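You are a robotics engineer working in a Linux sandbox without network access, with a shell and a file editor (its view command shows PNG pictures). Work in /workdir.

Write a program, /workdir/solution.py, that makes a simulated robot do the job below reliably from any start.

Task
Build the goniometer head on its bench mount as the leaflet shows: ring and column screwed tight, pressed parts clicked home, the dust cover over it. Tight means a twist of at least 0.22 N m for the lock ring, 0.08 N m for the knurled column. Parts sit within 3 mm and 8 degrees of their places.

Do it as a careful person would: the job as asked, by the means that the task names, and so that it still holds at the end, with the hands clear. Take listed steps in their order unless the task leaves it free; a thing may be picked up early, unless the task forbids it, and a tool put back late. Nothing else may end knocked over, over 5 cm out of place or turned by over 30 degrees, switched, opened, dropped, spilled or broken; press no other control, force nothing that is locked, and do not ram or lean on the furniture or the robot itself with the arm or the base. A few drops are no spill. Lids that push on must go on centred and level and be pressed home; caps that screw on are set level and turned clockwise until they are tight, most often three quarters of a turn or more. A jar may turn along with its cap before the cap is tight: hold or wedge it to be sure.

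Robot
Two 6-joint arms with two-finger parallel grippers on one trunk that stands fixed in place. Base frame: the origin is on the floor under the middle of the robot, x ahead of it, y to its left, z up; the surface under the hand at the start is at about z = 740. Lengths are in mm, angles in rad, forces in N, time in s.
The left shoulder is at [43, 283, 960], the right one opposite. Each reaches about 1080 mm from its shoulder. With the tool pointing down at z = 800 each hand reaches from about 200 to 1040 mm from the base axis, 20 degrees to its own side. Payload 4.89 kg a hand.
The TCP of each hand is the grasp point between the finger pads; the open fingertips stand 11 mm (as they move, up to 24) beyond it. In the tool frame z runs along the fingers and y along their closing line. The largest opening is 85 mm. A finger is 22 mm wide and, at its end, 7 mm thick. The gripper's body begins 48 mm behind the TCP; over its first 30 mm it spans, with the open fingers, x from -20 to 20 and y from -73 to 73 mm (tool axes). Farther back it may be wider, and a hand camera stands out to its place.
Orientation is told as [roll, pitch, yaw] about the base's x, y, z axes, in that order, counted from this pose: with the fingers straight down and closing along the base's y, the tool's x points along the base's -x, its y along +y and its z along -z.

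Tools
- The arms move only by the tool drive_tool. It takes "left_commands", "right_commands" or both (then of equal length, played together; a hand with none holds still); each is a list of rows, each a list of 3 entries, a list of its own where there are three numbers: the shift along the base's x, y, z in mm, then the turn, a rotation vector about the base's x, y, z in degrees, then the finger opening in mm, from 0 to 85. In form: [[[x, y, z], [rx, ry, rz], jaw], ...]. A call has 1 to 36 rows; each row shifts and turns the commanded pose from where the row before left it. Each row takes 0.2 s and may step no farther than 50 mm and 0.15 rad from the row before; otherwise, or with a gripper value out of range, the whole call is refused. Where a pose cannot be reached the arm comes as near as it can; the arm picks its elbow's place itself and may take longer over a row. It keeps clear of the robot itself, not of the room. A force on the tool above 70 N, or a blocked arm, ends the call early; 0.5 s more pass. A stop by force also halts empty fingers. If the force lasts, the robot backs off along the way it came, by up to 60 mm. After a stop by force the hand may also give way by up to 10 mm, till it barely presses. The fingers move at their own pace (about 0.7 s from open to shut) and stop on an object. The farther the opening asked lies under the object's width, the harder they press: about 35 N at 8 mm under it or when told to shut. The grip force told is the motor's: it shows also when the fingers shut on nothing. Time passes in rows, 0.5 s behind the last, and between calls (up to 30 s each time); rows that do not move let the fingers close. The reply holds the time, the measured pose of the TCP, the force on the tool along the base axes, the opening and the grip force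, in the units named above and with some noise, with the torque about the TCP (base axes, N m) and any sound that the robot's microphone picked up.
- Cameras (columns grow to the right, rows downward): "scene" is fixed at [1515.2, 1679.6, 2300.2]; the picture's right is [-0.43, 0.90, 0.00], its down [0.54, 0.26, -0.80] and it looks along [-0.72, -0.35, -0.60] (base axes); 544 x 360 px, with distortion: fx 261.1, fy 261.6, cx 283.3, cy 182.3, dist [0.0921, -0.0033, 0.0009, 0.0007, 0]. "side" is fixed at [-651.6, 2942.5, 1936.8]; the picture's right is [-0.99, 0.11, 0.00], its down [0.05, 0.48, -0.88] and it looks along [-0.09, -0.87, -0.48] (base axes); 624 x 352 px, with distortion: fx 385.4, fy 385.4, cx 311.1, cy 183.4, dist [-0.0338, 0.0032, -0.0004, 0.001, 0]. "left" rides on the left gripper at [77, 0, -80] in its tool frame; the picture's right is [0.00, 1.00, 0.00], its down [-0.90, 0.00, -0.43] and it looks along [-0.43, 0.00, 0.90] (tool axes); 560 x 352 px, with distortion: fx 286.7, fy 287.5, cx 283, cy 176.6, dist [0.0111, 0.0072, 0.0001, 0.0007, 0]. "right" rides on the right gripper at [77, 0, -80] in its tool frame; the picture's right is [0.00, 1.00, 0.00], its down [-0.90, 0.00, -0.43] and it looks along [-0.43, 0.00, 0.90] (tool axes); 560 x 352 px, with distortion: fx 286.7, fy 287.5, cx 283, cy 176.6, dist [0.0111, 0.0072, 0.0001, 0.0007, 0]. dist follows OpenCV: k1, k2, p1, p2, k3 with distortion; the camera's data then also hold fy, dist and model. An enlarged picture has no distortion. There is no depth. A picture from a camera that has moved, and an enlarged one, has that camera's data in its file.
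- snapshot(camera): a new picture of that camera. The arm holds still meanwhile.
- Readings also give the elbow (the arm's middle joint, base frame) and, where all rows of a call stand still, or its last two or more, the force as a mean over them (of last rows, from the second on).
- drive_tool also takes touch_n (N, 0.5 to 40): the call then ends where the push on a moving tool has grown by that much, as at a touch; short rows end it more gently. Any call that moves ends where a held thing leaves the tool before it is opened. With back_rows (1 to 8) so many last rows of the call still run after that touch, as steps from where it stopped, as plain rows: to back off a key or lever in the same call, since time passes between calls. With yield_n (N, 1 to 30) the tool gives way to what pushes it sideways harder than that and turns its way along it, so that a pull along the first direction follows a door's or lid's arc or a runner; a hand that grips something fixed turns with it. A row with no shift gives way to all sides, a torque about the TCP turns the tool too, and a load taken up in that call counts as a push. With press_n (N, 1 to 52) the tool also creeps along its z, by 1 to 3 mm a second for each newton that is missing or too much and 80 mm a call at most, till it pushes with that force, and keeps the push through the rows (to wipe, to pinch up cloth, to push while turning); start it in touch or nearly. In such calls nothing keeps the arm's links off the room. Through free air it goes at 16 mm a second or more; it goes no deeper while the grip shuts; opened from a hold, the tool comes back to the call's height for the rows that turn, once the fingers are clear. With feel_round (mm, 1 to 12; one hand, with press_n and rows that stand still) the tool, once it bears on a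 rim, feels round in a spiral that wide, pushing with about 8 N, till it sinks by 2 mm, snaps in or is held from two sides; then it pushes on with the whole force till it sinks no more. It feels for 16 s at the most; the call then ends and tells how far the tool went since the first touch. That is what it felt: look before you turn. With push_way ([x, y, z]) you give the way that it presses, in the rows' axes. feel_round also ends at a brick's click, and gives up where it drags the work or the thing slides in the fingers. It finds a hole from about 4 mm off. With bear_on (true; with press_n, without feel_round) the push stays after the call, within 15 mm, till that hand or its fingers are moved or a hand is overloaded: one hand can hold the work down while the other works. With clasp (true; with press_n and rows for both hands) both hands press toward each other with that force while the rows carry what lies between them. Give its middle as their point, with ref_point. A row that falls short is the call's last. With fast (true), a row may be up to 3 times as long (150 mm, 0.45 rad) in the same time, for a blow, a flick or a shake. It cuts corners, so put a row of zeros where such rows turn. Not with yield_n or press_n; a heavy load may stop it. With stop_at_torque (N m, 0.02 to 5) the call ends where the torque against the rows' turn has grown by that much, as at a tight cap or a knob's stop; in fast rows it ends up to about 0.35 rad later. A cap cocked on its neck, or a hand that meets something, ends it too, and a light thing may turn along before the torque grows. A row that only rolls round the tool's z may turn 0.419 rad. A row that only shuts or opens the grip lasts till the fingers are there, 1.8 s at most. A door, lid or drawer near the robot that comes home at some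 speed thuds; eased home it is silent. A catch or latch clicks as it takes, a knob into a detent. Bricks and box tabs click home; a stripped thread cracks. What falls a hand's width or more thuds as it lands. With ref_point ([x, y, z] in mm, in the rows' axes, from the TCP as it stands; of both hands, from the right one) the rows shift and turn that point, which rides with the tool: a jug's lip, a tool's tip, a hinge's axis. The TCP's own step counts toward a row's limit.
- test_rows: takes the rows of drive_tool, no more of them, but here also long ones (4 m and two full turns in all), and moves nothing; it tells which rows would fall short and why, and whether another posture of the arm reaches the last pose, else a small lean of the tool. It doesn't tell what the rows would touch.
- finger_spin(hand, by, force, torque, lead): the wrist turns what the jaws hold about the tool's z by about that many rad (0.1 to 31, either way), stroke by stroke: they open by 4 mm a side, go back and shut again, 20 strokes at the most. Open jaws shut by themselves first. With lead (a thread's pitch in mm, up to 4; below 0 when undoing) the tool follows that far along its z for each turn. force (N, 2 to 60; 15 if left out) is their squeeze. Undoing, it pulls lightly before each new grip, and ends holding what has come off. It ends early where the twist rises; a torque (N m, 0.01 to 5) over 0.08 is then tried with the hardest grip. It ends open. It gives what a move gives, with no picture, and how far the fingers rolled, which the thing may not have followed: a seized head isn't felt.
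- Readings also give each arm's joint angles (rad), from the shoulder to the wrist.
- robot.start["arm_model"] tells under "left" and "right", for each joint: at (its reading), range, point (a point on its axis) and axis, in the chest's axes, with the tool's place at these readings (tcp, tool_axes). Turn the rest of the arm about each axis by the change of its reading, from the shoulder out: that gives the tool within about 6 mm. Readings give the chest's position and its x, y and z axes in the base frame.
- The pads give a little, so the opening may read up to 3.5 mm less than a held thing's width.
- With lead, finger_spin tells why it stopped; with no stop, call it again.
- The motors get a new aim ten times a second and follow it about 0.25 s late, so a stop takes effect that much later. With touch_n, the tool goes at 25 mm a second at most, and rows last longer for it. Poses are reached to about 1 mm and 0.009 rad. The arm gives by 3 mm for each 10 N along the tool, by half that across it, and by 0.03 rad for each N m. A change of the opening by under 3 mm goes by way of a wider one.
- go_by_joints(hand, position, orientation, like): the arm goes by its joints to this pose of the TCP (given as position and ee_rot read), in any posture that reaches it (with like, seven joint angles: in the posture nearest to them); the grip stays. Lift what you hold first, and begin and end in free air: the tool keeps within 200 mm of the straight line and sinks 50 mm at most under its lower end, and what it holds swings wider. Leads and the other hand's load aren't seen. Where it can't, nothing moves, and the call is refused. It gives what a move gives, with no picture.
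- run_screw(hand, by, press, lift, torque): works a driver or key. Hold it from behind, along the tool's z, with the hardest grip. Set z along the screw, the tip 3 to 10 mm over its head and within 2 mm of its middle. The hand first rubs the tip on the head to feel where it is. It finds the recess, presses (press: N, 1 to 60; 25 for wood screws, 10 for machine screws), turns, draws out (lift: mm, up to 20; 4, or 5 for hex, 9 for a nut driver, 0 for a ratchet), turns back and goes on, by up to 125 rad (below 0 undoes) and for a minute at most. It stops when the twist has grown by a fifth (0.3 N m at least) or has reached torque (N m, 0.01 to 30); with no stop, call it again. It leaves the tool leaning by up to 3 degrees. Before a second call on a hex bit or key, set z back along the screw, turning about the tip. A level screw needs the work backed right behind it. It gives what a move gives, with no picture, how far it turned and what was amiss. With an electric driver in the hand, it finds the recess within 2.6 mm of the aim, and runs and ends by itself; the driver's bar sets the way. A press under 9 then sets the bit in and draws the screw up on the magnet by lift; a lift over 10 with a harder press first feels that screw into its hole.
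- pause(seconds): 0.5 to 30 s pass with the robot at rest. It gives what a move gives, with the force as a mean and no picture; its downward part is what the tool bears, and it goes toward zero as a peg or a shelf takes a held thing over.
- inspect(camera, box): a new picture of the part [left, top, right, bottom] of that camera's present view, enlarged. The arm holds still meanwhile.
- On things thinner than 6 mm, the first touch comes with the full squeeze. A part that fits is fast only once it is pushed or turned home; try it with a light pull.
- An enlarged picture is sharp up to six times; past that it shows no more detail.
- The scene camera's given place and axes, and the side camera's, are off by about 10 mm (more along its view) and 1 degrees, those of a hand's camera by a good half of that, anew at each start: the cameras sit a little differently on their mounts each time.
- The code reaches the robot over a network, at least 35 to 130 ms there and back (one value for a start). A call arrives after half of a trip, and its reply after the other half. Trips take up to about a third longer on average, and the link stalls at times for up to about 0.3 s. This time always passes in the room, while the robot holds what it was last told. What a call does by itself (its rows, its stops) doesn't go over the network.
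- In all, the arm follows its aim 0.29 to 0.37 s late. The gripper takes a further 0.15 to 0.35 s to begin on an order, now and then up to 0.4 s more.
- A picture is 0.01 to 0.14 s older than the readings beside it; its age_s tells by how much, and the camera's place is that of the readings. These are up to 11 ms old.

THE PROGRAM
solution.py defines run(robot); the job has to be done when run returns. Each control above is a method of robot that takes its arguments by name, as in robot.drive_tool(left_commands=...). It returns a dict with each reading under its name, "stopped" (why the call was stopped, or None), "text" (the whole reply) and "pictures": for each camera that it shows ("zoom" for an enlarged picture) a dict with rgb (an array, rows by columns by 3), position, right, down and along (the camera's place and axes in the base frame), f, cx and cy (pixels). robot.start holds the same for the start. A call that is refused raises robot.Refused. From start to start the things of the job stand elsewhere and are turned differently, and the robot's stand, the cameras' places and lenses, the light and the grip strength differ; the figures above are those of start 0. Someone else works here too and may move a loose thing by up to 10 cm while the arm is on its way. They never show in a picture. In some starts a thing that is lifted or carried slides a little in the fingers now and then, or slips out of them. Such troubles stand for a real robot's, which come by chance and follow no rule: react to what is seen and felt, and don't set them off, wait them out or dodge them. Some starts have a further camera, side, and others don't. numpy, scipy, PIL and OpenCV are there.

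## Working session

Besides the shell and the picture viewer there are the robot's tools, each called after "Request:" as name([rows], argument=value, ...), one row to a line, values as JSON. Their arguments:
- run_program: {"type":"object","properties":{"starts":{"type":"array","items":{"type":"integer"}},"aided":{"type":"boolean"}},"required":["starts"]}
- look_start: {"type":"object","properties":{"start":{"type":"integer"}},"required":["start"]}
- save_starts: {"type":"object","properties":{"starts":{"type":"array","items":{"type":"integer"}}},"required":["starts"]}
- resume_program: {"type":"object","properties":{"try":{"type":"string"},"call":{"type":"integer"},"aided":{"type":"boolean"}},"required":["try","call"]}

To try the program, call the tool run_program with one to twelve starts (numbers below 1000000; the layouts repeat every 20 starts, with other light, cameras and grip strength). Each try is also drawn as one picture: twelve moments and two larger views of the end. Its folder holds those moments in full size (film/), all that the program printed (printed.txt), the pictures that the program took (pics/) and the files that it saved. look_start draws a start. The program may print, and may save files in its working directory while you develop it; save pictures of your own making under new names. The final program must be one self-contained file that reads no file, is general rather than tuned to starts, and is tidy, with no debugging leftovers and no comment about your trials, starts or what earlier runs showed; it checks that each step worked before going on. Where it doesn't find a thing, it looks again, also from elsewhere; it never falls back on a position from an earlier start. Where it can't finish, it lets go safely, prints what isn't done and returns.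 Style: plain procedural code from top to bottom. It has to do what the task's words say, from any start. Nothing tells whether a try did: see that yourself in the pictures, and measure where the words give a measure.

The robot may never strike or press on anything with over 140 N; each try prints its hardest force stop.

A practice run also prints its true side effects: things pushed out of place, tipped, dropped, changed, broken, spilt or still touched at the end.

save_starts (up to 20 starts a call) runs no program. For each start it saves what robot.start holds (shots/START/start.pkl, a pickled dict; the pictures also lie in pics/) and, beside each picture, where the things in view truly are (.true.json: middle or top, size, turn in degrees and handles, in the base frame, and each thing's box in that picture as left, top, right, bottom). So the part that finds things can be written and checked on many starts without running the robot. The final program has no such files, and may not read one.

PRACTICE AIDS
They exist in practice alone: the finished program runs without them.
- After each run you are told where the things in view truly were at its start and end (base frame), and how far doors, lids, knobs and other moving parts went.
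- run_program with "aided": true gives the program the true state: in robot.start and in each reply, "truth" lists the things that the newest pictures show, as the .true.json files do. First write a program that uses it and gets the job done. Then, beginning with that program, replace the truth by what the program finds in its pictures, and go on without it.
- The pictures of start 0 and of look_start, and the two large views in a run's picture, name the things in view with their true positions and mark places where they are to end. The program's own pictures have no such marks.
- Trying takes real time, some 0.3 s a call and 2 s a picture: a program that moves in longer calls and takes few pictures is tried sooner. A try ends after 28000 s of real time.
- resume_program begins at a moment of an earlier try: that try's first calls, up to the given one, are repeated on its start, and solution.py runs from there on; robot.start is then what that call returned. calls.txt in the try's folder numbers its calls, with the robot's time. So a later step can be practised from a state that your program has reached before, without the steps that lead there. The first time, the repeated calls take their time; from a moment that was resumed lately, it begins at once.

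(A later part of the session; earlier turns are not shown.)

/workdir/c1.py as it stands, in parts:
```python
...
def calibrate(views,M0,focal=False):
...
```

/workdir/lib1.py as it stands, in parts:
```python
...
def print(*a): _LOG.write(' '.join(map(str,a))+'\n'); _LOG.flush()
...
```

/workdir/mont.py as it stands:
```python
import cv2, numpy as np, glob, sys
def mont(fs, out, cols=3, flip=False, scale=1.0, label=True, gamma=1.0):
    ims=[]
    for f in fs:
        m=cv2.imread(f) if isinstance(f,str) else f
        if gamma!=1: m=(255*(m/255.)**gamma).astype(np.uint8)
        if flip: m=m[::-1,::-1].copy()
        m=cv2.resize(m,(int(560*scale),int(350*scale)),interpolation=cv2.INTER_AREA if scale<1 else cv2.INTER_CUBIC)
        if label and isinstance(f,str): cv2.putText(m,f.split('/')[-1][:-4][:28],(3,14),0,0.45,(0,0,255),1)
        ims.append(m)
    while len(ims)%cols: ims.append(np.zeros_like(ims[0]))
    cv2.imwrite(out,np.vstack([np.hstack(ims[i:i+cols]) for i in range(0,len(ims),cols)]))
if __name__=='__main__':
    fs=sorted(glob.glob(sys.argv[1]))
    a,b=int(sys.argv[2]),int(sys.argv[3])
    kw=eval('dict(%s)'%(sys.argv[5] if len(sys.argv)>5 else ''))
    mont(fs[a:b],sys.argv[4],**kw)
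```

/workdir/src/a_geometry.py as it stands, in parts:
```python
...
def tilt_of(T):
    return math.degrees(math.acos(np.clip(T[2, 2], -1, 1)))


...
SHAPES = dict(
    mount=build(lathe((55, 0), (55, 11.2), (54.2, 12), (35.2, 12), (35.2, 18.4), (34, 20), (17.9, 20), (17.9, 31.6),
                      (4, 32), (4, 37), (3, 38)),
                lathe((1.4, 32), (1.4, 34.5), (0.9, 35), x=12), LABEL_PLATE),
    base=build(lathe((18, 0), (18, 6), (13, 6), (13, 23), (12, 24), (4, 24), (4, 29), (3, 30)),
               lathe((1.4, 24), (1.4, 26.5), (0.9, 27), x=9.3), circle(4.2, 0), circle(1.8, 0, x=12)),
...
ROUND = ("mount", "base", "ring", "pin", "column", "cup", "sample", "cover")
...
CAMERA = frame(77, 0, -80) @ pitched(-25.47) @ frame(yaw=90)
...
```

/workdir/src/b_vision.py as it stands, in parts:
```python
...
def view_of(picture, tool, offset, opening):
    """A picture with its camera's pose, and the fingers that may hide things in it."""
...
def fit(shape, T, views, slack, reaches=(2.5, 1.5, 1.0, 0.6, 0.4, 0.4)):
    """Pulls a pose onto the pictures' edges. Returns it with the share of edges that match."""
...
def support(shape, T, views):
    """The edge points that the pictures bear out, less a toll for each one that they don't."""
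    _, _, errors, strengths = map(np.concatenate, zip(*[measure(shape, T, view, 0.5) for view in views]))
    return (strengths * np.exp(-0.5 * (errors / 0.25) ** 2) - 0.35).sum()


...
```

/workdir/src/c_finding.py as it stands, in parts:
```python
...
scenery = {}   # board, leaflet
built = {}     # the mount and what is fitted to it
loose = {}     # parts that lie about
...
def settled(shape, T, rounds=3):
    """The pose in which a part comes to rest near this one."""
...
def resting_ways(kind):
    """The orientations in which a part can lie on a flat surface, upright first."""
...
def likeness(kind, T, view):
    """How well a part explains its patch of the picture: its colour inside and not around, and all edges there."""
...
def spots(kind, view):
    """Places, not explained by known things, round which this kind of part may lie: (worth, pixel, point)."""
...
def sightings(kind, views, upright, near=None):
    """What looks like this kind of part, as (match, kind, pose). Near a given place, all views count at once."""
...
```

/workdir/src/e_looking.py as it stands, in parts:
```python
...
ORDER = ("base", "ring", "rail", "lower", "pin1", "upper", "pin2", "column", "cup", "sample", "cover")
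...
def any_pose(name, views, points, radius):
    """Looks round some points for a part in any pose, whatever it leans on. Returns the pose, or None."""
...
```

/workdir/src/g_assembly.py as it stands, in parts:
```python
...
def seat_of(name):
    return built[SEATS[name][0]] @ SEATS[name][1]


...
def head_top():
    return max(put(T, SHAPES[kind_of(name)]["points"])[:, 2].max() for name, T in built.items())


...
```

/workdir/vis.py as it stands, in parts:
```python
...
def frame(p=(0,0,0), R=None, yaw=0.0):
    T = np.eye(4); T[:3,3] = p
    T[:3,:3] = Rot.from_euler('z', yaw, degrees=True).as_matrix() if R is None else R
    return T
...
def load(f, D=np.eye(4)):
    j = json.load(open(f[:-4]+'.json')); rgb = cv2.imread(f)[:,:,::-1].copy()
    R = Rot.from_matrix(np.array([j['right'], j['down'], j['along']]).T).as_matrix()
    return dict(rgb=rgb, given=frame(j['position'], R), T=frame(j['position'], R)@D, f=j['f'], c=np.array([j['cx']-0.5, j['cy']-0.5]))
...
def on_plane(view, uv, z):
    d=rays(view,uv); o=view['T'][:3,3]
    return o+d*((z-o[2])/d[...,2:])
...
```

Request:
run_program(starts=[416,417,418,419,420,421,422,423])

```text
start 416: the program ran to its end; ended at 884 s after 523 calls; force stops 0; side effects: none; picture: runs/033_start416/film.png
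truly, at the start (base frame, mm): head base middle [594.0, 164.0, 763.0], turned -169.0 degrees; lower slide middle [749.0, 243.0, 757.0], turned 56.0 degrees; orange sample pin middle [570.0, -280.0, 771.0], turned -90.0 degrees; dust cover middle [579.0, -407.0, 820.0], turned -1.0 degrees; lock ring middle [673.0, 186.0, 756.0], turned 146.0 degrees; rail plate middle [733.0, -123.0, 755.0], turned -75.0 degrees; stop pin middle [486.0, -105.0, 746.0], turned -89.0 degrees; knurled column middle [479.0, 58.0, 755.0], turned -83.0 degrees; pin cup middle [518.0, 37.0, 755.0], turned 19.0 degrees; bench mount middle [620.0, -30.0, 767.0], turned -90.0 degrees; goniometer head board middle [640.0, -30.0, 752.0], turned -90.0 degrees
truly, at the end (base frame, mm): head base middle [620.0, -30.0, 795.0], turned -90.0 degrees; lower slide middle [616.0, -30.0, 821.0], turned -92.0 degrees; upper slide middle [620.0, -30.0, 833.0], turned 89.0 degrees; orange sample pin middle [620.0, -31.0, 880.0], turned -95.0 degrees; dust cover middle [620.0, -32.0, 840.0], turned -1.0 degrees; lock ring middle [620.0, -30.0, 782.0], turned 120.0 degrees; rail plate middle [620.0, -26.0, 811.0], turned -90.0 degrees; stop pin middle [620.0, -9.0, 820.0], turned 38.0 degrees; stop pin middle [599.0, -30.0, 832.0], turned -106.0 degrees; knurled column middle [620.0, -30.0, 850.0], turned -88.0 degrees; pin cup middle [620.0, -30.0, 866.0], turned 13.0 degrees; bench mount middle [620.0, -30.0, 767.0], turned -90.0 degrees; goniometer head board middle [640.0, -30.0, 752.0], turned -90.0 degrees; goniometer head leaflet middle [890.0, -86.0, 873.0], turned -89.0 degrees; teal t-shirt middle [379.0, 722.0, 764.0]; laundry basket middle [485.0, 725.0, 785.0], turned 0.0 degrees
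truly, parts that move: brown carton back wall turns from 90 (shut) to 0 (open) degrees: 178 at the start, 178 to 178 on the way, 178 at the end; brown carton left bottom flap turns from 90 (shut) to 0 (open) degrees: 0 at the start, 0 to 0 on the way, 0 at the end; brown carton left wall turns from 90 (shut) to 0 (open) degrees: 2 at the start, 2 to 2 on the way, 2 at the end; brown carton back top flap turns from 90 (shut) to 0 (open) degrees: 0 at the start, 0 to 0 on the way, 0 at the end
base: it is not where it was
ring: tight at 0.43 N m
rail: clicked home
pin1: clicked home
pin2: clicked home
column: tight at 0.18 N m
cup: clicked home
The head is built and covered.

start 417: the program ran to its end; ended at 1568 s after 992 calls; force stops 0; side effects: none; picture: runs/033_start417/film.png
truly, at the start (base frame, mm): head base middle [543.0, -73.0, 759.0], turned -91.0 degrees; lower slide middle [587.0, 342.0, 755.0], turned 117.0 degrees; upper slide middle [600.0, 110.0, 758.0], turned 27.0 degrees; orange sample pin middle [605.0, -130.0, 767.0], turned -105.0 degrees; dust cover middle [789.0, -207.0, 828.0], turned -108.0 degrees; lock ring middle [789.0, 121.0, 756.0], turned 168.0 degrees; rail plate middle [767.0, -72.0, 755.0], turned 8.0 degrees; stop pin middle [523.0, 102.0, 755.0], turned -46.0 degrees; stop pin middle [518.0, -199.0, 755.0], turned 98.0 degrees; knurled column middle [707.0, -60.0, 763.0], turned 100.0 degrees; pin cup middle [679.0, -234.0, 755.0], turned -152.0 degrees; bench mount middle [670.0, 20.0, 767.0], turned -90.0 degrees; goniometer head board middle [690.0, 20.0, 752.0], turned -90.0 degrees; goniometer head leaflet middle [943.0, 102.0, 873.0], turned -88.0 degrees
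truly, at the end (base frame, mm): head base middle [676.0, 21.0, 795.0], turned -92.0 degrees; lower slide middle [672.0, 21.0, 821.0], turned -90.0 degrees; upper slide middle [676.0, 20.0, 833.0], turned 90.0 degrees; orange sample pin middle [676.0, 20.0, 880.0], turned -103.0 degrees; dust cover middle [676.0, 20.0, 840.0], turned -109.0 degrees; lock ring middle [676.0, 21.0, 782.0], turned 141.0 degrees; rail plate middle [677.0, 25.0, 811.0], turned -91.0 degrees; stop pin middle [677.0, 42.0, 820.0], turned -122.0 degrees; stop pin middle [655.0, 21.0, 832.0], turned 110.0 degrees; knurled column middle [676.0, 20.0, 850.0], turned 111.0 degrees; pin cup middle [676.0, 20.0, 866.0], turned -151.0 degrees; bench mount middle [676.0, 21.0, 767.0], turned -91.0 degrees; goniometer head board middle [691.0, 20.0, 752.0], turned -90.0 degrees; goniometer head leaflet middle [943.0, 102.0, 873.0], turned -88.0 degrees
truly, parts that move: brown carton back top flap turns from 90 (shut) to 0 (open) degrees: 0 at the start, 0 to 0 on the way, 0 at the end
ring: tight at 0.46 N m
rail: it has slid in the fingers
rail: clicked home
pin1: clicked home
upper: it has left the fingers
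upper: it would not go home
upper: it would not go home
upper: it would not go home
upper: it would not go home
upper: the fingers did not close on it
upper: it is not where it was
upper: it is not where it was
upper: it is not where it was
upper: it is not where it was
pin2: clicked home
column: tight at 0.18 N m
cup: clicked home
The head is built and covered.

start 418: the program ran to its end; ended at 749 s after 471 calls; force stops 0; side effects: none; picture: runs/033_start418/film.png
truly, at the start (base frame, mm): head base middle [752.0, -121.0, 763.0], turned -8.0 degrees; lower slide middle [581.0, 316.0, 757.0], turned -70.0 degrees; upper slide middle [471.0, 143.0, 750.0], turned 158.0 degrees; orange sample pin middle [620.0, -230.0, 771.0], turned -90.0 degrees; dust cover middle [781.0, -264.0, 828.0], turned -170.0 degrees; lock ring middle [549.0, 29.0, 754.0], turned 169.0 degrees; rail plate middle [782.0, 26.0, 755.0], turned -43.0 degrees; stop pin middle [653.0, -81.0, 763.0], turned 44.0 degrees; stop pin middle [851.0, -269.0, 755.0], turned 136.0 degrees; knurled column middle [615.0, -308.0, 755.0], turned 16.0 degrees; pin cup middle [505.0, -145.0, 747.0], turned 55.0 degrees; bench mount middle [670.0, 20.0, 767.0], turned -90.0 degrees; goniometer head board middle [690.0, 20.0, 752.0], turned -90.0 degrees
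truly, at the end (base frame, mm): head base middle [670.0, 20.0, 795.0], turned -91.0 degrees; lower slide middle [666.0, 20.0, 821.0], turned -92.0 degrees; upper slide middle [669.0, 20.0, 833.0], turned -93.0 degrees; orange sample pin middle [669.0, 20.0, 880.0], turned -89.0 degrees; dust cover middle [670.0, 19.0, 840.0], turned -171.0 degrees; lock ring middle [670.0, 20.0, 782.0], turned 155.0 degrees; rail plate middle [670.0, 24.0, 811.0], turned -91.0 degrees; stop pin middle [648.0, 21.0, 832.0], turned 42.0 degrees; stop pin middle [670.0, 41.0, 820.0], turned -85.0 degrees; knurled column middle [669.0, 20.0, 850.0], turned 17.0 degrees; pin cup middle [669.0, 20.0, 866.0], turned 46.0 degrees; bench mount middle [670.0, 20.0, 767.0], turned -91.0 degrees; goniometer head board middle [690.0, 20.0, 752.0], turned -90.0 degrees; goniometer head leaflet middle [947.0, 35.0, 873.0], turned -88.0 degrees
truly, parts that move: brown carton left bottom flap turns from 90 (shut) to 0 (open) degrees: 0 at the start, 0 to 0 on the way, 0 at the end
ring: tight at 0.37 N m
rail: clicked home
pin1: clicked home
pin2: clicked home
column: tight at 0.18 N m
cup: clicked home
The head is built and covered.

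start 419: the program ran to its end; ended at 780 s after 459 calls; force stops 0; side effects: none; picture: runs/033_start419/film.png
truly, at the start (base frame, mm): head base middle [721.0, 39.0, 763.0], turned 93.0 degrees; lower slide middle [512.0, 219.0, 757.0], turned 134.0 degrees; upper slide middle [591.0, -132.0, 758.0], turned 153.0 degrees; orange sample pin middle [570.0, -280.0, 771.0], turned -90.0 degrees; dust cover middle [728.0, -172.0, 828.0], turned 118.0 degrees; lock ring middle [715.0, 265.0, 756.0], turned -11.0 degrees; rail plate middle [625.0, 187.0, 755.0], turned 146.0 degrees; stop pin middle [494.0, -105.0, 755.0], turned -75.0 degrees; stop pin middle [542.0, -96.0, 763.0], turned -38.0 degrees; knurled column middle [690.0, -292.0, 763.0], turned 30.0 degrees; pin cup middle [768.0, -53.0, 755.0], turned 123.0 degrees; bench mount middle [620.0, -30.0, 767.0], turned -90.0 degrees; goniometer head board middle [640.0, -30.0, 752.0], turned -90.0 degrees
truly, at the end (base frame, mm): head base middle [621.0, -30.0, 795.0], turned -92.0 degrees; lower slide middle [616.0, -30.0, 821.0], turned -91.0 degrees; upper slide middle [620.0, -30.0, 833.0], turned -92.0 degrees; orange sample pin middle [621.0, -29.0, 880.0], turned -84.0 degrees; dust cover middle [621.0, -31.0, 840.0], turned 118.0 degrees; lock ring middle [620.0, -30.0, 782.0], turned -41.0 degrees; rail plate middle [621.0, -26.0, 811.0], turned -90.0 degrees; stop pin middle [599.0, -29.0, 832.0], turned -75.0 degrees; stop pin middle [621.0, -9.0, 820.0], turned -111.0 degrees; knurled column middle [620.0, -30.0, 850.0], turned 27.0 degrees; pin cup middle [620.0, -30.0, 866.0], turned 122.0 degrees; bench mount middle [620.0, -30.0, 767.0], turned -91.0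 degrees; goniometer head board middle [640.0, -30.0, 752.0], turned -90.0 degrees; goniometer head leaflet middle [904.0, -48.0, 873.0], turned -92.0 degrees; teal t-shirt middle [378.0, 722.0, 764.0]; laundry basket middle [485.0, 725.0, 785.0], turned 0.0 degrees
truly, parts that move: brown carton back top flap turns from 90 (shut) to 0 (open) degrees: 0 at the start, 0 to 0 on the way, 0 at the end; brown carton front top flap turns from 90 (shut) to 0 (open) degrees: 0 at the start, 0 to 0 on the way, 0 at the end
ring: tight at 0.43 N m
rail: clicked home
pin1: clicked home
pin2: clicked home
column: tight at 0.17 N m
cup: clicked home
The head is built and covered.

start 420: the program ran to its end; ended at 957 s after 574 calls; force stops 0; side effects: none; picture: runs/033_start420/film.png
truly, at the start (base frame, mm): head base middle [526.0, 31.0, 755.0], turned 156.0 degrees; lower slide middle [779.0, 134.0, 757.0], turned 102.0 degrees; upper slide middle [718.0, 73.0, 758.0], turned 125.0 degrees; orange sample pin middle [620.0, -280.0, 771.0], turned -90.0 degrees; dust cover middle [550.0, -353.0, 824.0], turned 177.0 degrees; lock ring middle [681.0, 221.0, 756.0], turned -49.0 degrees; rail plate middle [806.0, 199.0, 755.0], turned -25.0 degrees; stop pin middle [541.0, -237.0, 755.0], turned -103.0 degrees; stop pin middle [628.0, -232.0, 763.0], turned 50.0 degrees; knurled column middle [862.0, -353.0, 755.0], turned 112.0 degrees; pin cup middle [840.0, -2.0, 749.0], turned -88.0 degrees; bench mount middle [670.0, -30.0, 767.0], turned -90.0 degrees; goniometer head board middle [690.0, -30.0, 752.0], turned -90.0 degrees
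truly, at the end (base frame, mm): head base middle [671.0, -30.0, 795.0], turned -90.0 degrees; lower slide middle [667.0, -29.0, 821.0], turned -92.0 degrees; upper slide middle [671.0, -30.0, 833.0], turned -93.0 degrees; orange sample pin middle [670.0, -29.0, 880.0], turned -95.0 degrees; dust cover middle [670.0, -30.0, 840.0], turned 176.0 degrees; lock ring middle [670.0, -30.0, 782.0], turned -97.0 degrees; rail plate middle [671.0, -26.0, 811.0], turned -91.0 degrees; stop pin middle [649.0, -29.0, 832.0], turned -103.0 degrees; stop pin middle [671.0, -8.0, 820.0], turned -27.0 degrees; knurled column middle [671.0, -30.0, 850.0], turned 4.0 degrees; pin cup middle [671.0, -30.0, 866.0], turned -13.0 degrees; bench mount middle [670.0, -30.0, 767.0], turned -91.0 degrees; goniometer head board middle [690.0, -30.0, 752.0], turned -90.0 degrees; goniometer head leaflet middle [960.0, -29.0, 873.0], turned -92.0 degrees; teal t-shirt middle [428.0, 722.0, 764.0]; laundry basket middle [535.0, 725.0, 785.0], turned 0.0 degrees
truly, parts that move: brown carton back top flap turns from 90 (shut) to 0 (open) degrees: 0 at the start, 0 to 0 on the way, 0 at the end; brown carton front top flap turns from 90 (shut) to 0 (open) degrees: 0 at the start, 0 to 0 on the way, 0 at the end
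ring: tight at 0.41 N m
rail: clicked home
pin1: clicked home
pin2: clicked home
column: it has left the fingers
column: tight at 0.20 N m
cup: clicked home
The head is built and covered.

start 421: the program ran to its end; ended at 889 s after 536 calls; force stops 0; side effects: none; picture: runs/033_start421/film.png
truly, at the start (base frame, mm): head base middle [598.0, 173.0, 763.0], turned 119.0 degrees; lower slide middle [519.0, 268.0, 757.0], turned 47.0 degrees; upper slide middle [409.0, 83.0, 750.0], turned 178.0 degrees; orange sample pin middle [520.0, -230.0, 771.0], turned -90.0 degrees; dust cover middle [707.0, -294.0, 825.0], turned -167.0 degrees; lock ring middle [596.0, 255.0, 756.0], turned -168.0 degrees; rail plate middle [681.0, -96.0, 755.0], turned 81.0 degrees; stop pin middle [538.0, 208.0, 763.0], turned -128.0 degrees; stop pin middle [649.0, 18.0, 763.0], turned 152.0 degrees; knurled column middle [481.0, -184.0, 763.0], turned -52.0 degrees; pin cup middle [485.0, 1.0, 755.0], turned -76.0 degrees; bench mount middle [570.0, 20.0, 767.0], turned -90.0 degrees; goniometer head board middle [590.0, 20.0, 752.0], turned -90.0 degrees; goniometer head leaflet middle [862.0, 13.0, 873.0], turned -89.0 degrees
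truly, at the end (base frame, mm): head base middle [570.0, 20.0, 795.0], turned -91.0 degrees; lower slide middle [566.0, 20.0, 821.0], turned -92.0 degrees; upper slide middle [570.0, 20.0, 833.0], turned 87.0 degrees; orange sample pin middle [570.0, 20.0, 880.0], turned -97.0 degrees; dust cover middle [569.0, 20.0, 840.0], turned -169.0 degrees; lock ring middle [570.0, 19.0, 782.0], turned 175.0 degrees; rail plate middle [570.0, 24.0, 811.0], turned -91.0 degrees; stop pin middle [548.0, 20.0, 832.0], turned -130.0 degrees; stop pin middle [570.0, 41.0, 820.0], turned 79.0 degrees; knurled column middle [570.0, 20.0, 850.0], turned -49.0 degrees; pin cup middle [570.0, 20.0, 866.0], turned -72.0 degrees; bench mount middle [570.0, 19.0, 767.0], turned -90.0 degrees; goniometer head board middle [590.0, 20.0, 752.0], turned -90.0 degrees; goniometer head leaflet middle [862.0, 13.0, 873.0], turned -89.0 degrees
truly, parts that move: brown carton back top flap turns from 90 (shut) to 0 (open) degrees: 0 at the start, 0 to 0 on the way, 0 at the end
base: it is not where it was
base: it has left the fingers
ring: tight at 0.44 N m
rail: clicked home
pin1: clicked home
pin2: clicked home
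column: tight at 0.19 N m
cup: clicked home
The head is built and covered.

start 422: the program ran to its end; ended at 830 s after 496 calls; force stops 0; side effects: none; picture: runs/033_start422/film.png
truly, at the start (base frame, mm): head base middle [708.0, -108.0, 763.0], turned 56.0 degrees; lower slide middle [615.0, 127.0, 757.0], turned -90.0 degrees; upper slide middle [568.0, 62.0, 758.0], turned -40.0 degrees; orange sample pin middle [520.0, -280.0, 771.0], turned -90.0 degrees; dust cover middle [663.0, -249.0, 828.0], turned -105.0 degrees; lock ring middle [469.0, 36.0, 756.0], turned 0.0 degrees; rail plate middle [711.0, 18.0, 755.0], turned 159.0 degrees; knurled column middle [754.0, -370.0, 755.0], turned 166.0 degrees; pin cup middle [650.0, 77.0, 755.0], turned 1.0 degrees; goniometer head leaflet middle [857.0, -85.0, 873.0], turned -90.0 degrees; bench mount middle [570.0, -30.0, 767.0], turned -90.0 degrees
truly, at the end (base frame, mm): head base middle [570.0, -30.0, 795.0], turned -92.0 degrees; lower slide middle [566.0, -30.0, 821.0], turned -92.0 degrees; upper slide middle [569.0, -30.0, 833.0], turned 87.0 degrees; orange sample pin middle [569.0, -29.0, 880.0], turned -87.0 degrees; dust cover middle [569.0, -30.0, 840.0], turned -106.0 degrees; lock ring middle [570.0, -30.0, 782.0], turned -15.0 degrees; rail plate middle [570.0, -26.0, 811.0], turned -91.0 degrees; stop pin middle [570.0, -8.0, 820.0], turned -62.0 degrees; stop pin middle [548.0, -29.0, 832.0], turned 144.0 degrees; knurled column middle [569.0, -30.0, 850.0], turned 163.0 degrees; pin cup middle [569.0, -30.0, 866.0], turned -4.0 degrees; bench mount middle [570.0, -30.0, 767.0], turned -91.0 degrees; goniometer head board middle [590.0, -30.0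, 752.0], turned -90.0 degrees; goniometer head leaflet middle [857.0, -85.0, 873.0], turned -90.0 degrees; laundry basket middle [435.0, 725.0, 785.0], turned 0.0 degrees; teal t-shirt middle [328.0, 722.0, 764.0]
truly, parts that move: brown carton back top flap turns from 90 (shut) to 0 (open) degrees: 0 at the start, 0 to 0 on the way, 0 at the end
ring: tight at 0.45 N m
rail: clicked home
pin1: clicked home
pin2: clicked home
column: tight at 0.17 N m
cup: clicked home
The head is built and covered.

start 423: the program ran to its end; ended at 821 s after 521 calls; force stops 0; side effects: none; picture: runs/033_start423/film.png
truly, at the start (base frame, mm): head base middle [715.0, -120.0, 763.0], turned 93.0 degrees; lower slide middle [453.0, 126.0, 756.0], turned -45.0 degrees; orange sample pin middle [520.0, -230.0, 771.0], turned -90.0 degrees; dust cover middle [425.0, -225.0, 824.0], turned 98.0 degrees; lock ring middle [689.0, 136.0, 756.0], turned -90.0 degrees; rail plate middle [528.0, 195.0, 755.0], turned -9.0 degrees; stop pin middle [694.0, -54.0, 763.0], turned -128.0 degrees; stop pin middle [482.0, 58.0, 763.0], turned -15.0 degrees; knurled column middle [690.0, -320.0, 755.0], turned 88.0 degrees; goniometer head leaflet middle [851.0, 52.0, 873.0], turned -91.0 degrees; bench mount middle [570.0, 20.0, 767.0], turned -90.0 degrees; goniometer head board middle [590.0, 20.0, 752.0], turned -90.0 degrees
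truly, at the end (base frame, mm): head base middle [570.0, 19.0, 795.0], turned -91.0 degrees; lower slide middle [566.0, 20.0, 821.0], turned -91.0 degrees; upper slide middle [569.0, 20.0, 833.0], turned -92.0 degrees; orange sample pin middle [570.0, 19.0, 880.0], turned -82.0 degrees; dust cover middle [571.0, 20.0, 840.0], turned 99.0 degrees; lock ring middle [570.0, 19.0, 782.0], turned -116.0 degrees; rail plate middle [570.0, 23.0, 811.0], turned -90.0 degrees; stop pin middle [570.0, 41.0, 820.0], turned 159.0 degrees; stop pin middle [549.0, 20.0, 832.0], turned -16.0 degrees; knurled column middle [569.0, 20.0, 850.0], turned 90.0 degrees; pin cup middle [569.0, 20.0, 866.0], turned -105.0 degrees; bench mount middle [570.0, 19.0, 767.0], turned -90.0 degrees; goniometer head board middle [590.0, 20.0, 752.0], turned -90.0 degrees; goniometer head leaflet middle [851.0, 52.0, 873.0], turned -91.0 degrees
truly, parts that move: brown carton back top flap turns from 90 (shut) to 0 (open) degrees: 0 at the start, 0 to 0 on the way, 0 at the end
ring: tight at 0.45 N m
rail: clicked home
pin1: clicked home
pin2: clicked home
column: tight at 0.19 N m
cup: it has slid in the fingers
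cup: clicked home
The head is built and covered.
```

```bash
cd /workdir; cat src/*.py | cmp - solution.py && echo same; ls runs/033_start417 ; ls runs/033_start417/pics | wc -l; python3 - <<'E'
import glob,json
F=sorted(glob.glob('runs/033_start417/pics/*_zoom.json'),key=lambda f:int(f.split('/')[-1].split('_')[0]))
print(open(F[40]).read()[:500] if F else None)
L=[l.split() for l in open('runs/033_start417/calls.txt') if l[0].isdigit()]
ins=[(int(l[0]),float(l[1])) for l in L if l[-1]=='inspect']
print(len(F),len(ins))
E
```

```text
same
calls.txt
film
film.png
pics
printed.txt
solution.py
558
{"position": [650.6, 29.2, 1068.9], "right": [-0.0021, 1.0, -0.0011], "down": [0.9028, 0.0023, 0.43], "along": [0.43, -0.0001, -0.9028], "f": 1459.7, "cx": -110.8, "cy": 216.0, "age_s": 0.096}
275 275
```

```bash
cd /workdir; cat > w23.py <<'E'
import glob,json,cv2,sys,numpy as np
run,a,b=sys.argv[1],int(sys.argv[2]),int(sys.argv[3]); W=int(sys.argv[4]) if len(sys.argv)>4 else 300; cols=1500//W
F=sorted(glob.glob(f'runs/{run}/pics/*_zoom.png'),key=lambda f:int(f.split('/')[-1].split('_')[0]))
L=[l.split() for l in open(f'runs/{run}/calls.txt') if l[0].isdigit()]
ins=[(int(l[0]),float(l[1])) for l in L if l[-1]=='inspect']; ims=[]
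for f,(n,t) in zip(F,ins):
    j=json.load(open(f[:-3]+'json'))
    if a<=n<=b and j['position'][2]<1135:
        m=cv2.resize(cv2.imread(f)[::-1,::-1],(W,W*5//8),interpolation=cv2.INTER_AREA); cv2.putText(m,f'#{n} t{t:.0f}',(3,14),0,0.5,(0,255,255),1); ims.append(m)
ims+=[ims[0]*0]*(-len(ims)%cols); print(len(ims))
cv2.imwrite('v.png',np.vstack([np.hstack(ims[i:i+cols]) for i in range(0,len(ims),cols)]))
E
python3 w23.py 033_start417 290 850 250
```

```text
90
```

View /workdir/v.png

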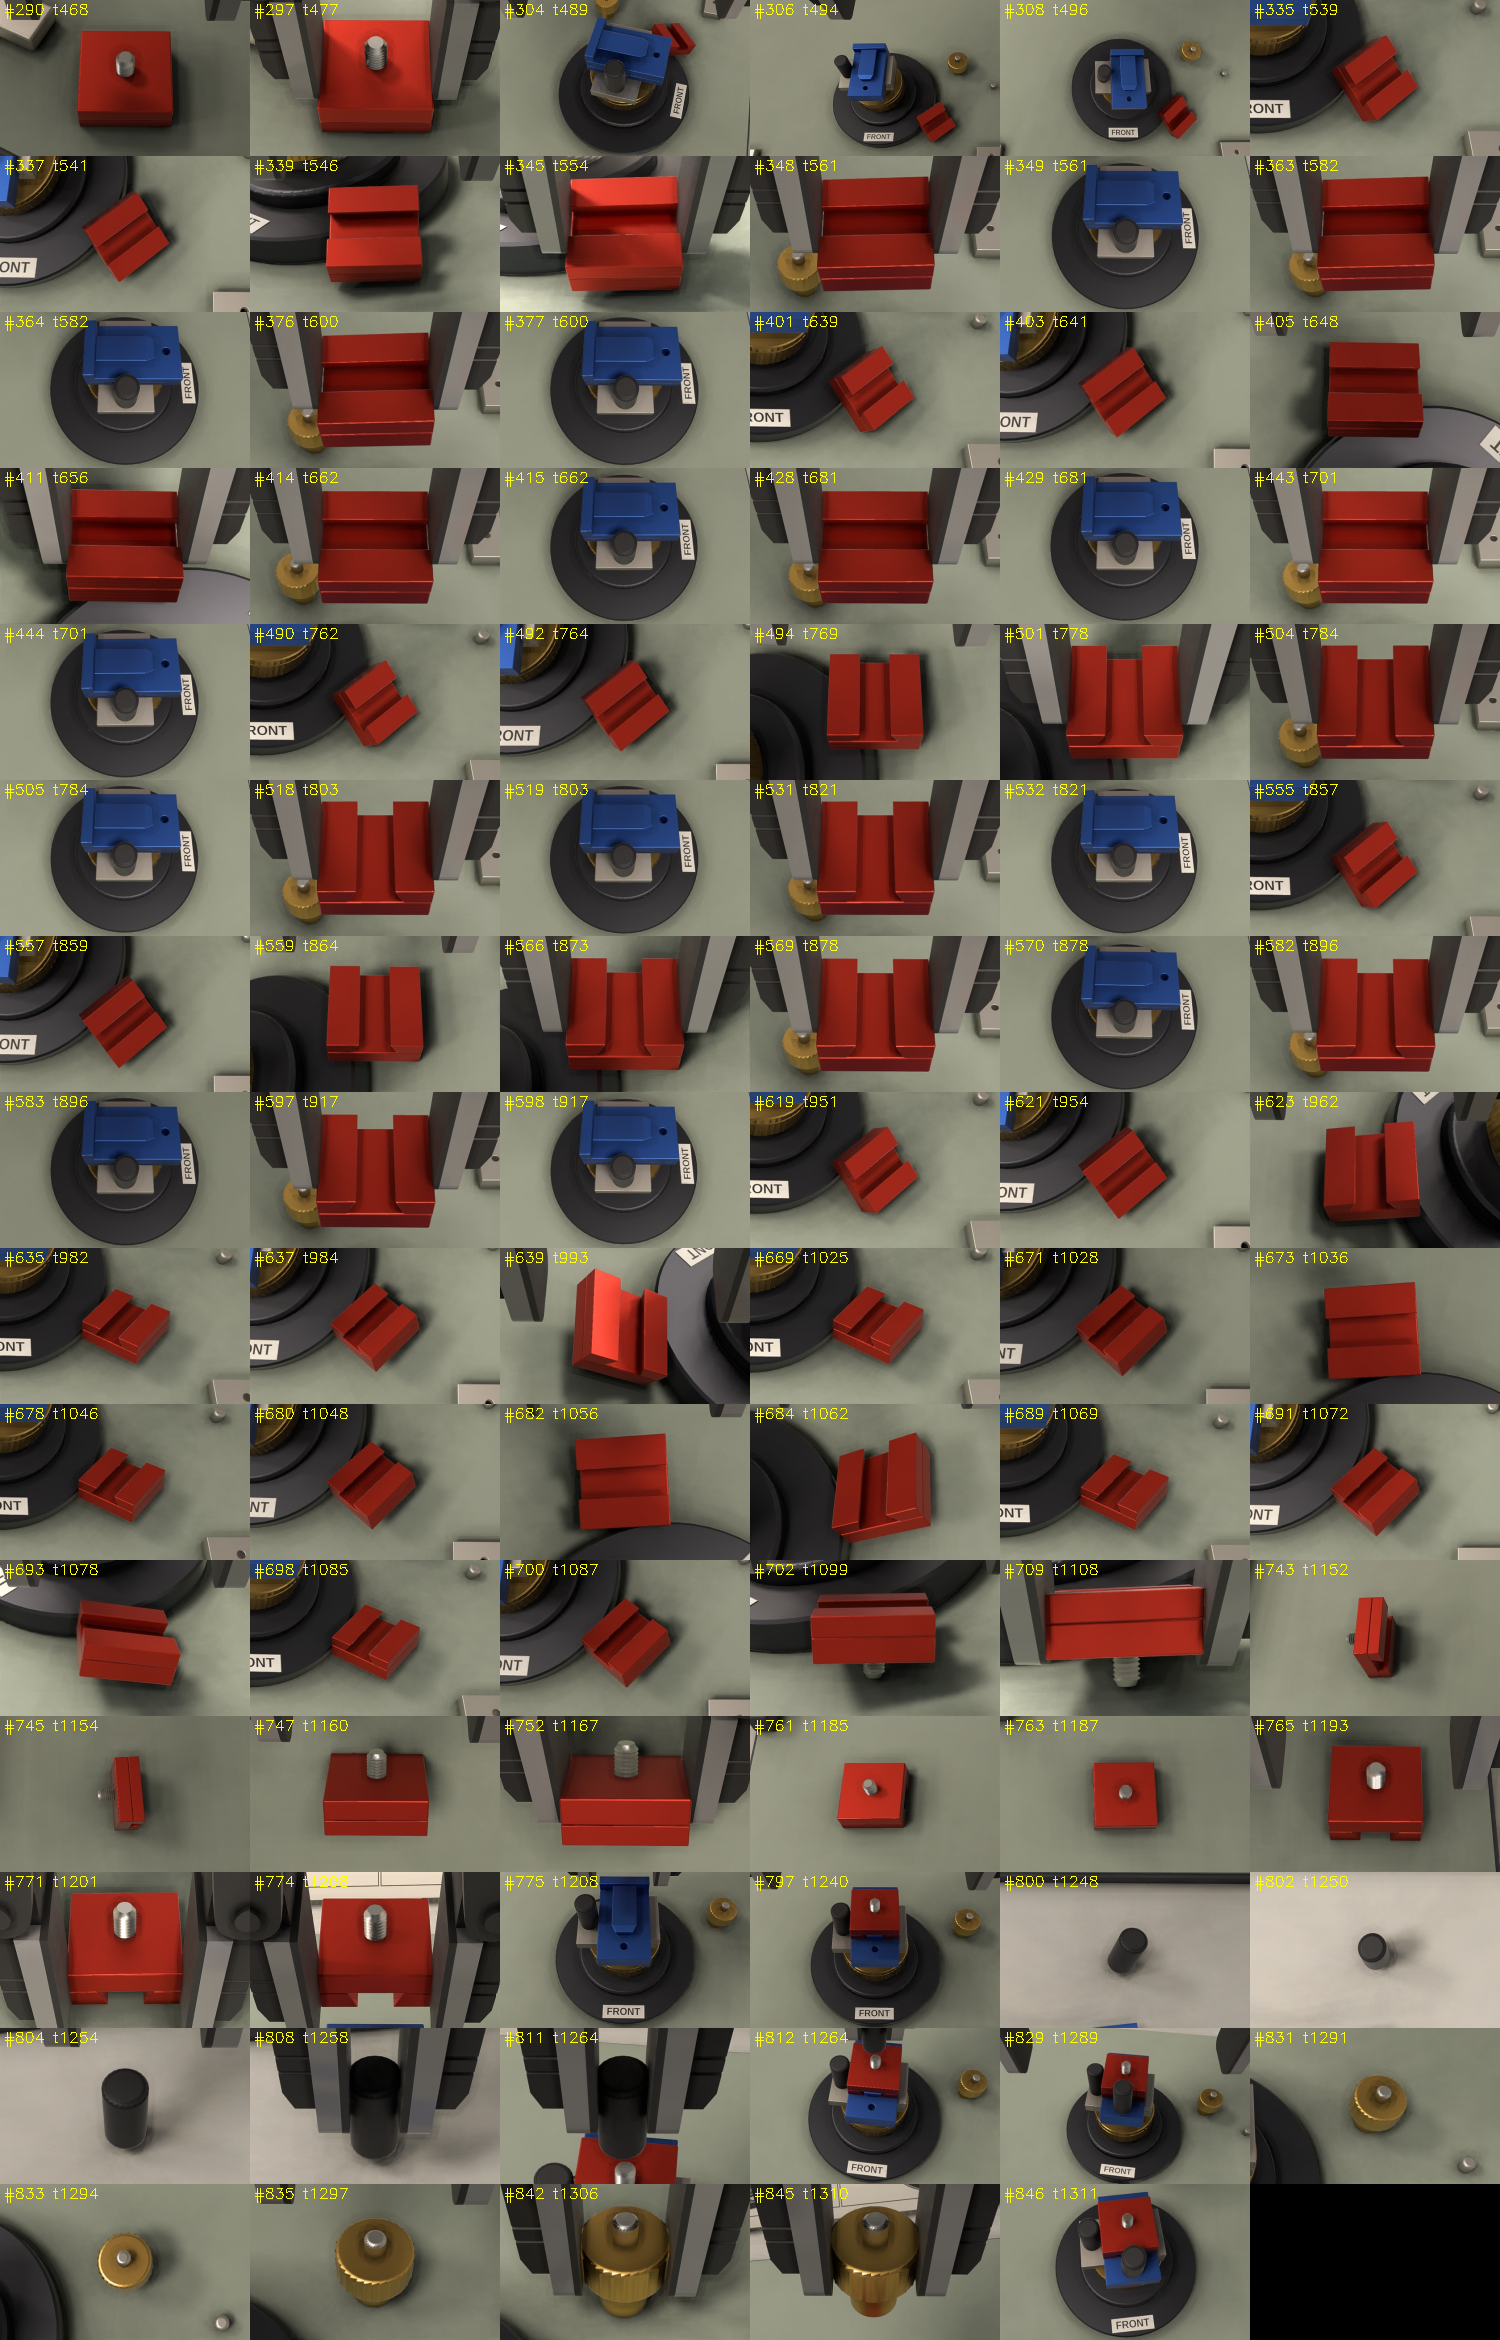

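```bash
cd /workdir; export OMP_NUM_THREADS=1 OPENBLAS_NUM_THREADS=1; cat > cl.py <<'E'
from dev import *
import json,os
from PIL import Image
def clean(run):
    F=sorted(glob.glob(f'/workdir/runs/{run}/pics/*_zoom.png'),key=lambda f:int(f.split('/')[-1].split('_')[0]))
    L=[l.split() for l in open(f'/workdir/runs/{run}/calls.txt') if l[0].isdigit()]
    return dict(zip([int(l[0]) for l in L if l[-1]=='inspect'],F))
def cview(f,off=np.eye(4),opening=85):
    j=json.load(open(f[:-3]+'json')); T=frame(*j['position']); T[:3,:3]=Rotation.from_matrix(np.array([j['right'],j['down'],j['along']]).T).as_matrix()
    return view_of(dict(j,rgb=np.array(Image.open(f).convert('RGB'))),T@inv(CAMERA),off,opening)
def setup(run,x,y):
    P=clean(run); ns=list(P); offs={}
    for hand,k in (('left',20),('right',26)):
        offs[hand],m,match=calibrate([cview(P[n]) for n in ns[k:k+6]],frame(x,y,748))
        assert match>0.4
    built.clear(); loose.clear(); built['mount']=scenery['board']=m
    return P,offs
E
cat > w24.py <<'E'
from cl import *
P,offs=setup('033_start417',670,20)
for n in ORDER[:5]: built[n]=seat_of(n)
pt=np.array([630,-28,760.]); ims=[]
for a,b in ((335,337),(401,403),(490,492),(555,557),(619,621),(635,637),(669,671),(689,691)):
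    vs=[cview(P[n],offs['right']) for n in (b,a)]
    pt=on_plane(vs[0],spots('upper',vs[0])[0][1],762)
    sc=lambda T: (round(float(fit(SHAPES['upper'],T,vs,(1e-3,)*3+(1e-5,)*3,(0.6,))[1]),2),round(float(np.mean([likeness('upper',T,v) for v in vs])),2),round(support(SHAPES['upper'],T,vs)),round(tilt_of(T)))
    out=[]
    for up in (True,False):
        f=max(sightings('upper',vs,up,pt),key=lambda f:f[0],default=None); out.append(f and (round(float(f[0]),2),sc(f[2])))
    t=time.time(); T=any_pose('upper',vs,[pt],30); print(a,out,'any',T is not None and sc(T),round(time.time()-t))
vs=[cview(P[n],offs['left']) for n in (308,306)]
top,foot=(np.r_[built['mount'][:2,3],z] for z in (head_top(),768)); T=any_pose('upper',vs,[top,foot],55); print('head',T)
E
timeout 550 python3 w24.py
```

```text
335 [(0.32, (0.58, 0.55, 116, 28)), (0.47, (0.77, 0.71, 275, 155))] any (0.58, 0.54, 150, 154) 5
401 [(0.35, (0.64, 0.55, 163, 26)), (0.49, (0.81, 0.71, 310, 155))] any (0.57, 0.54, 156, 154) 5
490 [(0.34, (0.62, 0.55, 152, 26)), (0.48, (0.8, 0.7, 298, 155))] any (0.82, 0.71, 321, 155) 5
555 [(0.3, (0.57, 0.52, 118, 29)), (0.25, (0.57, 0.52, 118, 29))] any (0.62, 0.39, 136, 11) 5
619 [(0.27, (0.58, 0.47, 115, 36)), (0.22, (0.5, 0.51, 70, 33))] any False 6
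635 [(0.12, (0.35, 0.35, -20, 23)), (0.1, (0.34, 0.36, -27, 23))] any False 6
669 [(0.13, (0.35, 0.38, -31, 23)), (0.11, (0.35, 0.37, -31, 22))] any False 6
689 [(0.13, (0.35, 0.36, -27, 23)), (0.11, (0.36, 0.35, -16, 22))] any False 5
head None
```

```bash
cd /workdir; export OMP_NUM_THREADS=1 OPENBLAS_NUM_THREADS=1; cat > w25.py <<'E'
from dev import *
# all stable resting ways of each part, against those that the program knows
rng=np.random.default_rng(0)
for kind in ('base','ring','rail','lower','upper','pin','column','cup','sample'):
    S=SHAPES[kind]; ups=[]
    for R in Rotation.random(150,random_state=1).as_matrix():
        T=np.eye(4); T[:3,:3]=R; u=settled(S,T,14)[2,:3]
        if kind in ROUND: u=np.array([-norm(u[:2]),0,u[2]])
        for e in ups:
            if e[0]@u>0.995: e[1]+=1; break
        else: ups.append([u,1])
    K=[w[2,:3] if kind not in ROUND else np.array([-norm(w[2,:2]),0,w[2,2]]) for w in resting_ways(kind)]
    print(kind,len(K),[(u.round(2).tolist(),n,'known' if max(k@u for k in K)>0.995 else 'MISSING') for u,n in ups])
E
timeout 550 python3 w25.py
```

```text
base 3 [([-0.96, 0.0, -0.28], 91, 'known'), ([-0.0, 0.0, 1.0], 39, 'known'), ([-0.7, 0.0, -0.72], 6, 'MISSING'), ([-0.55, 0.0, -0.83], 13, 'MISSING'), ([-0.38, 0.0, -0.93], 1, 'known')]
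ring 3 [([-0.0, 0.0, -1.0], 47, 'known'), ([-1.0, 0.0, -0.0], 53, 'known'), ([-0.0, 0.0, 1.0], 50, 'known')]
rail 6 [([-0.0, -0.08, -1.0], 51, 'known'), ([-0.0, 0.0, 1.0], 54, 'known'), ([1.0, 0.0, 0.0], 11, 'known'), ([0.0, 1.0, 0.0], 11, 'known'), ([-1.0, -0.0, 0.0], 17, 'known'), ([0.0, -1.0, 0.0], 6, 'known')]
lower 6 [([0.0, -1.0, 0.0], 22, 'known'), ([-0.0, 0.0, 1.0], 52, 'known'), ([0.08, 0.0, -1.0], 46, 'known'), ([-1.0, 0.0, 0.0], 10, 'known'), ([-0.0, 1.0, 0.0], 16, 'known'), ([1.0, -0.0, -0.0], 4, 'known')]
upper 6 [([-0.29, -0.29, -0.91], 2, 'MISSING'), ([-0.0, -1.0, 0.0], 14, 'known'), ([0.0, 0.0, 1.0], 48, 'known'), ([0.53, -0.0, -0.85], 14, 'MISSING'), ([-0.53, -0.0, -0.85], 11, 'known'), ([1.0, -0.0, 0.0], 13, 'known'), ([0.0, 0.53, -0.85], 12, 'MISSING'), ([0.0, -0.53, -0.85], 11, 'MISSING'), ([-1.0, -0.0, -0.0], 13, 'known'), ([-0.0, 1.0, 0.0], 11, 'known'), ([0.29, 0.29, -0.91], 1, 'MISSING')]
pin 3 [([-1.0, 0.0, 0.0], 145, 'known'), ([-0.0, 0.0, -1.0], 5, 'known')]
column 3 [([-1.0, 0.0, 0.0], 65, 'known'), ([-0.0, 0.0, 1.0], 6, 'known'), ([-0.95, 0.0, 0.31], 51, 'MISSING'), ([-0.61, 0.0, -0.79], 28, 'known')]
cup 3 [([-1.0, 0.0, 0.0], 90, 'known'), ([-0.0, 0.0, 1.0], 32, 'known'), ([-0.0, 0.0, -1.0], 28, 'known')]
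sample 3 [([-1.0, 0.0, -0.0], 126, 'known'), ([-0.0, 0.0, 1.0], 19, 'known'), ([-0.71, 0.0, 0.71], 5, 'MISSING')]
```

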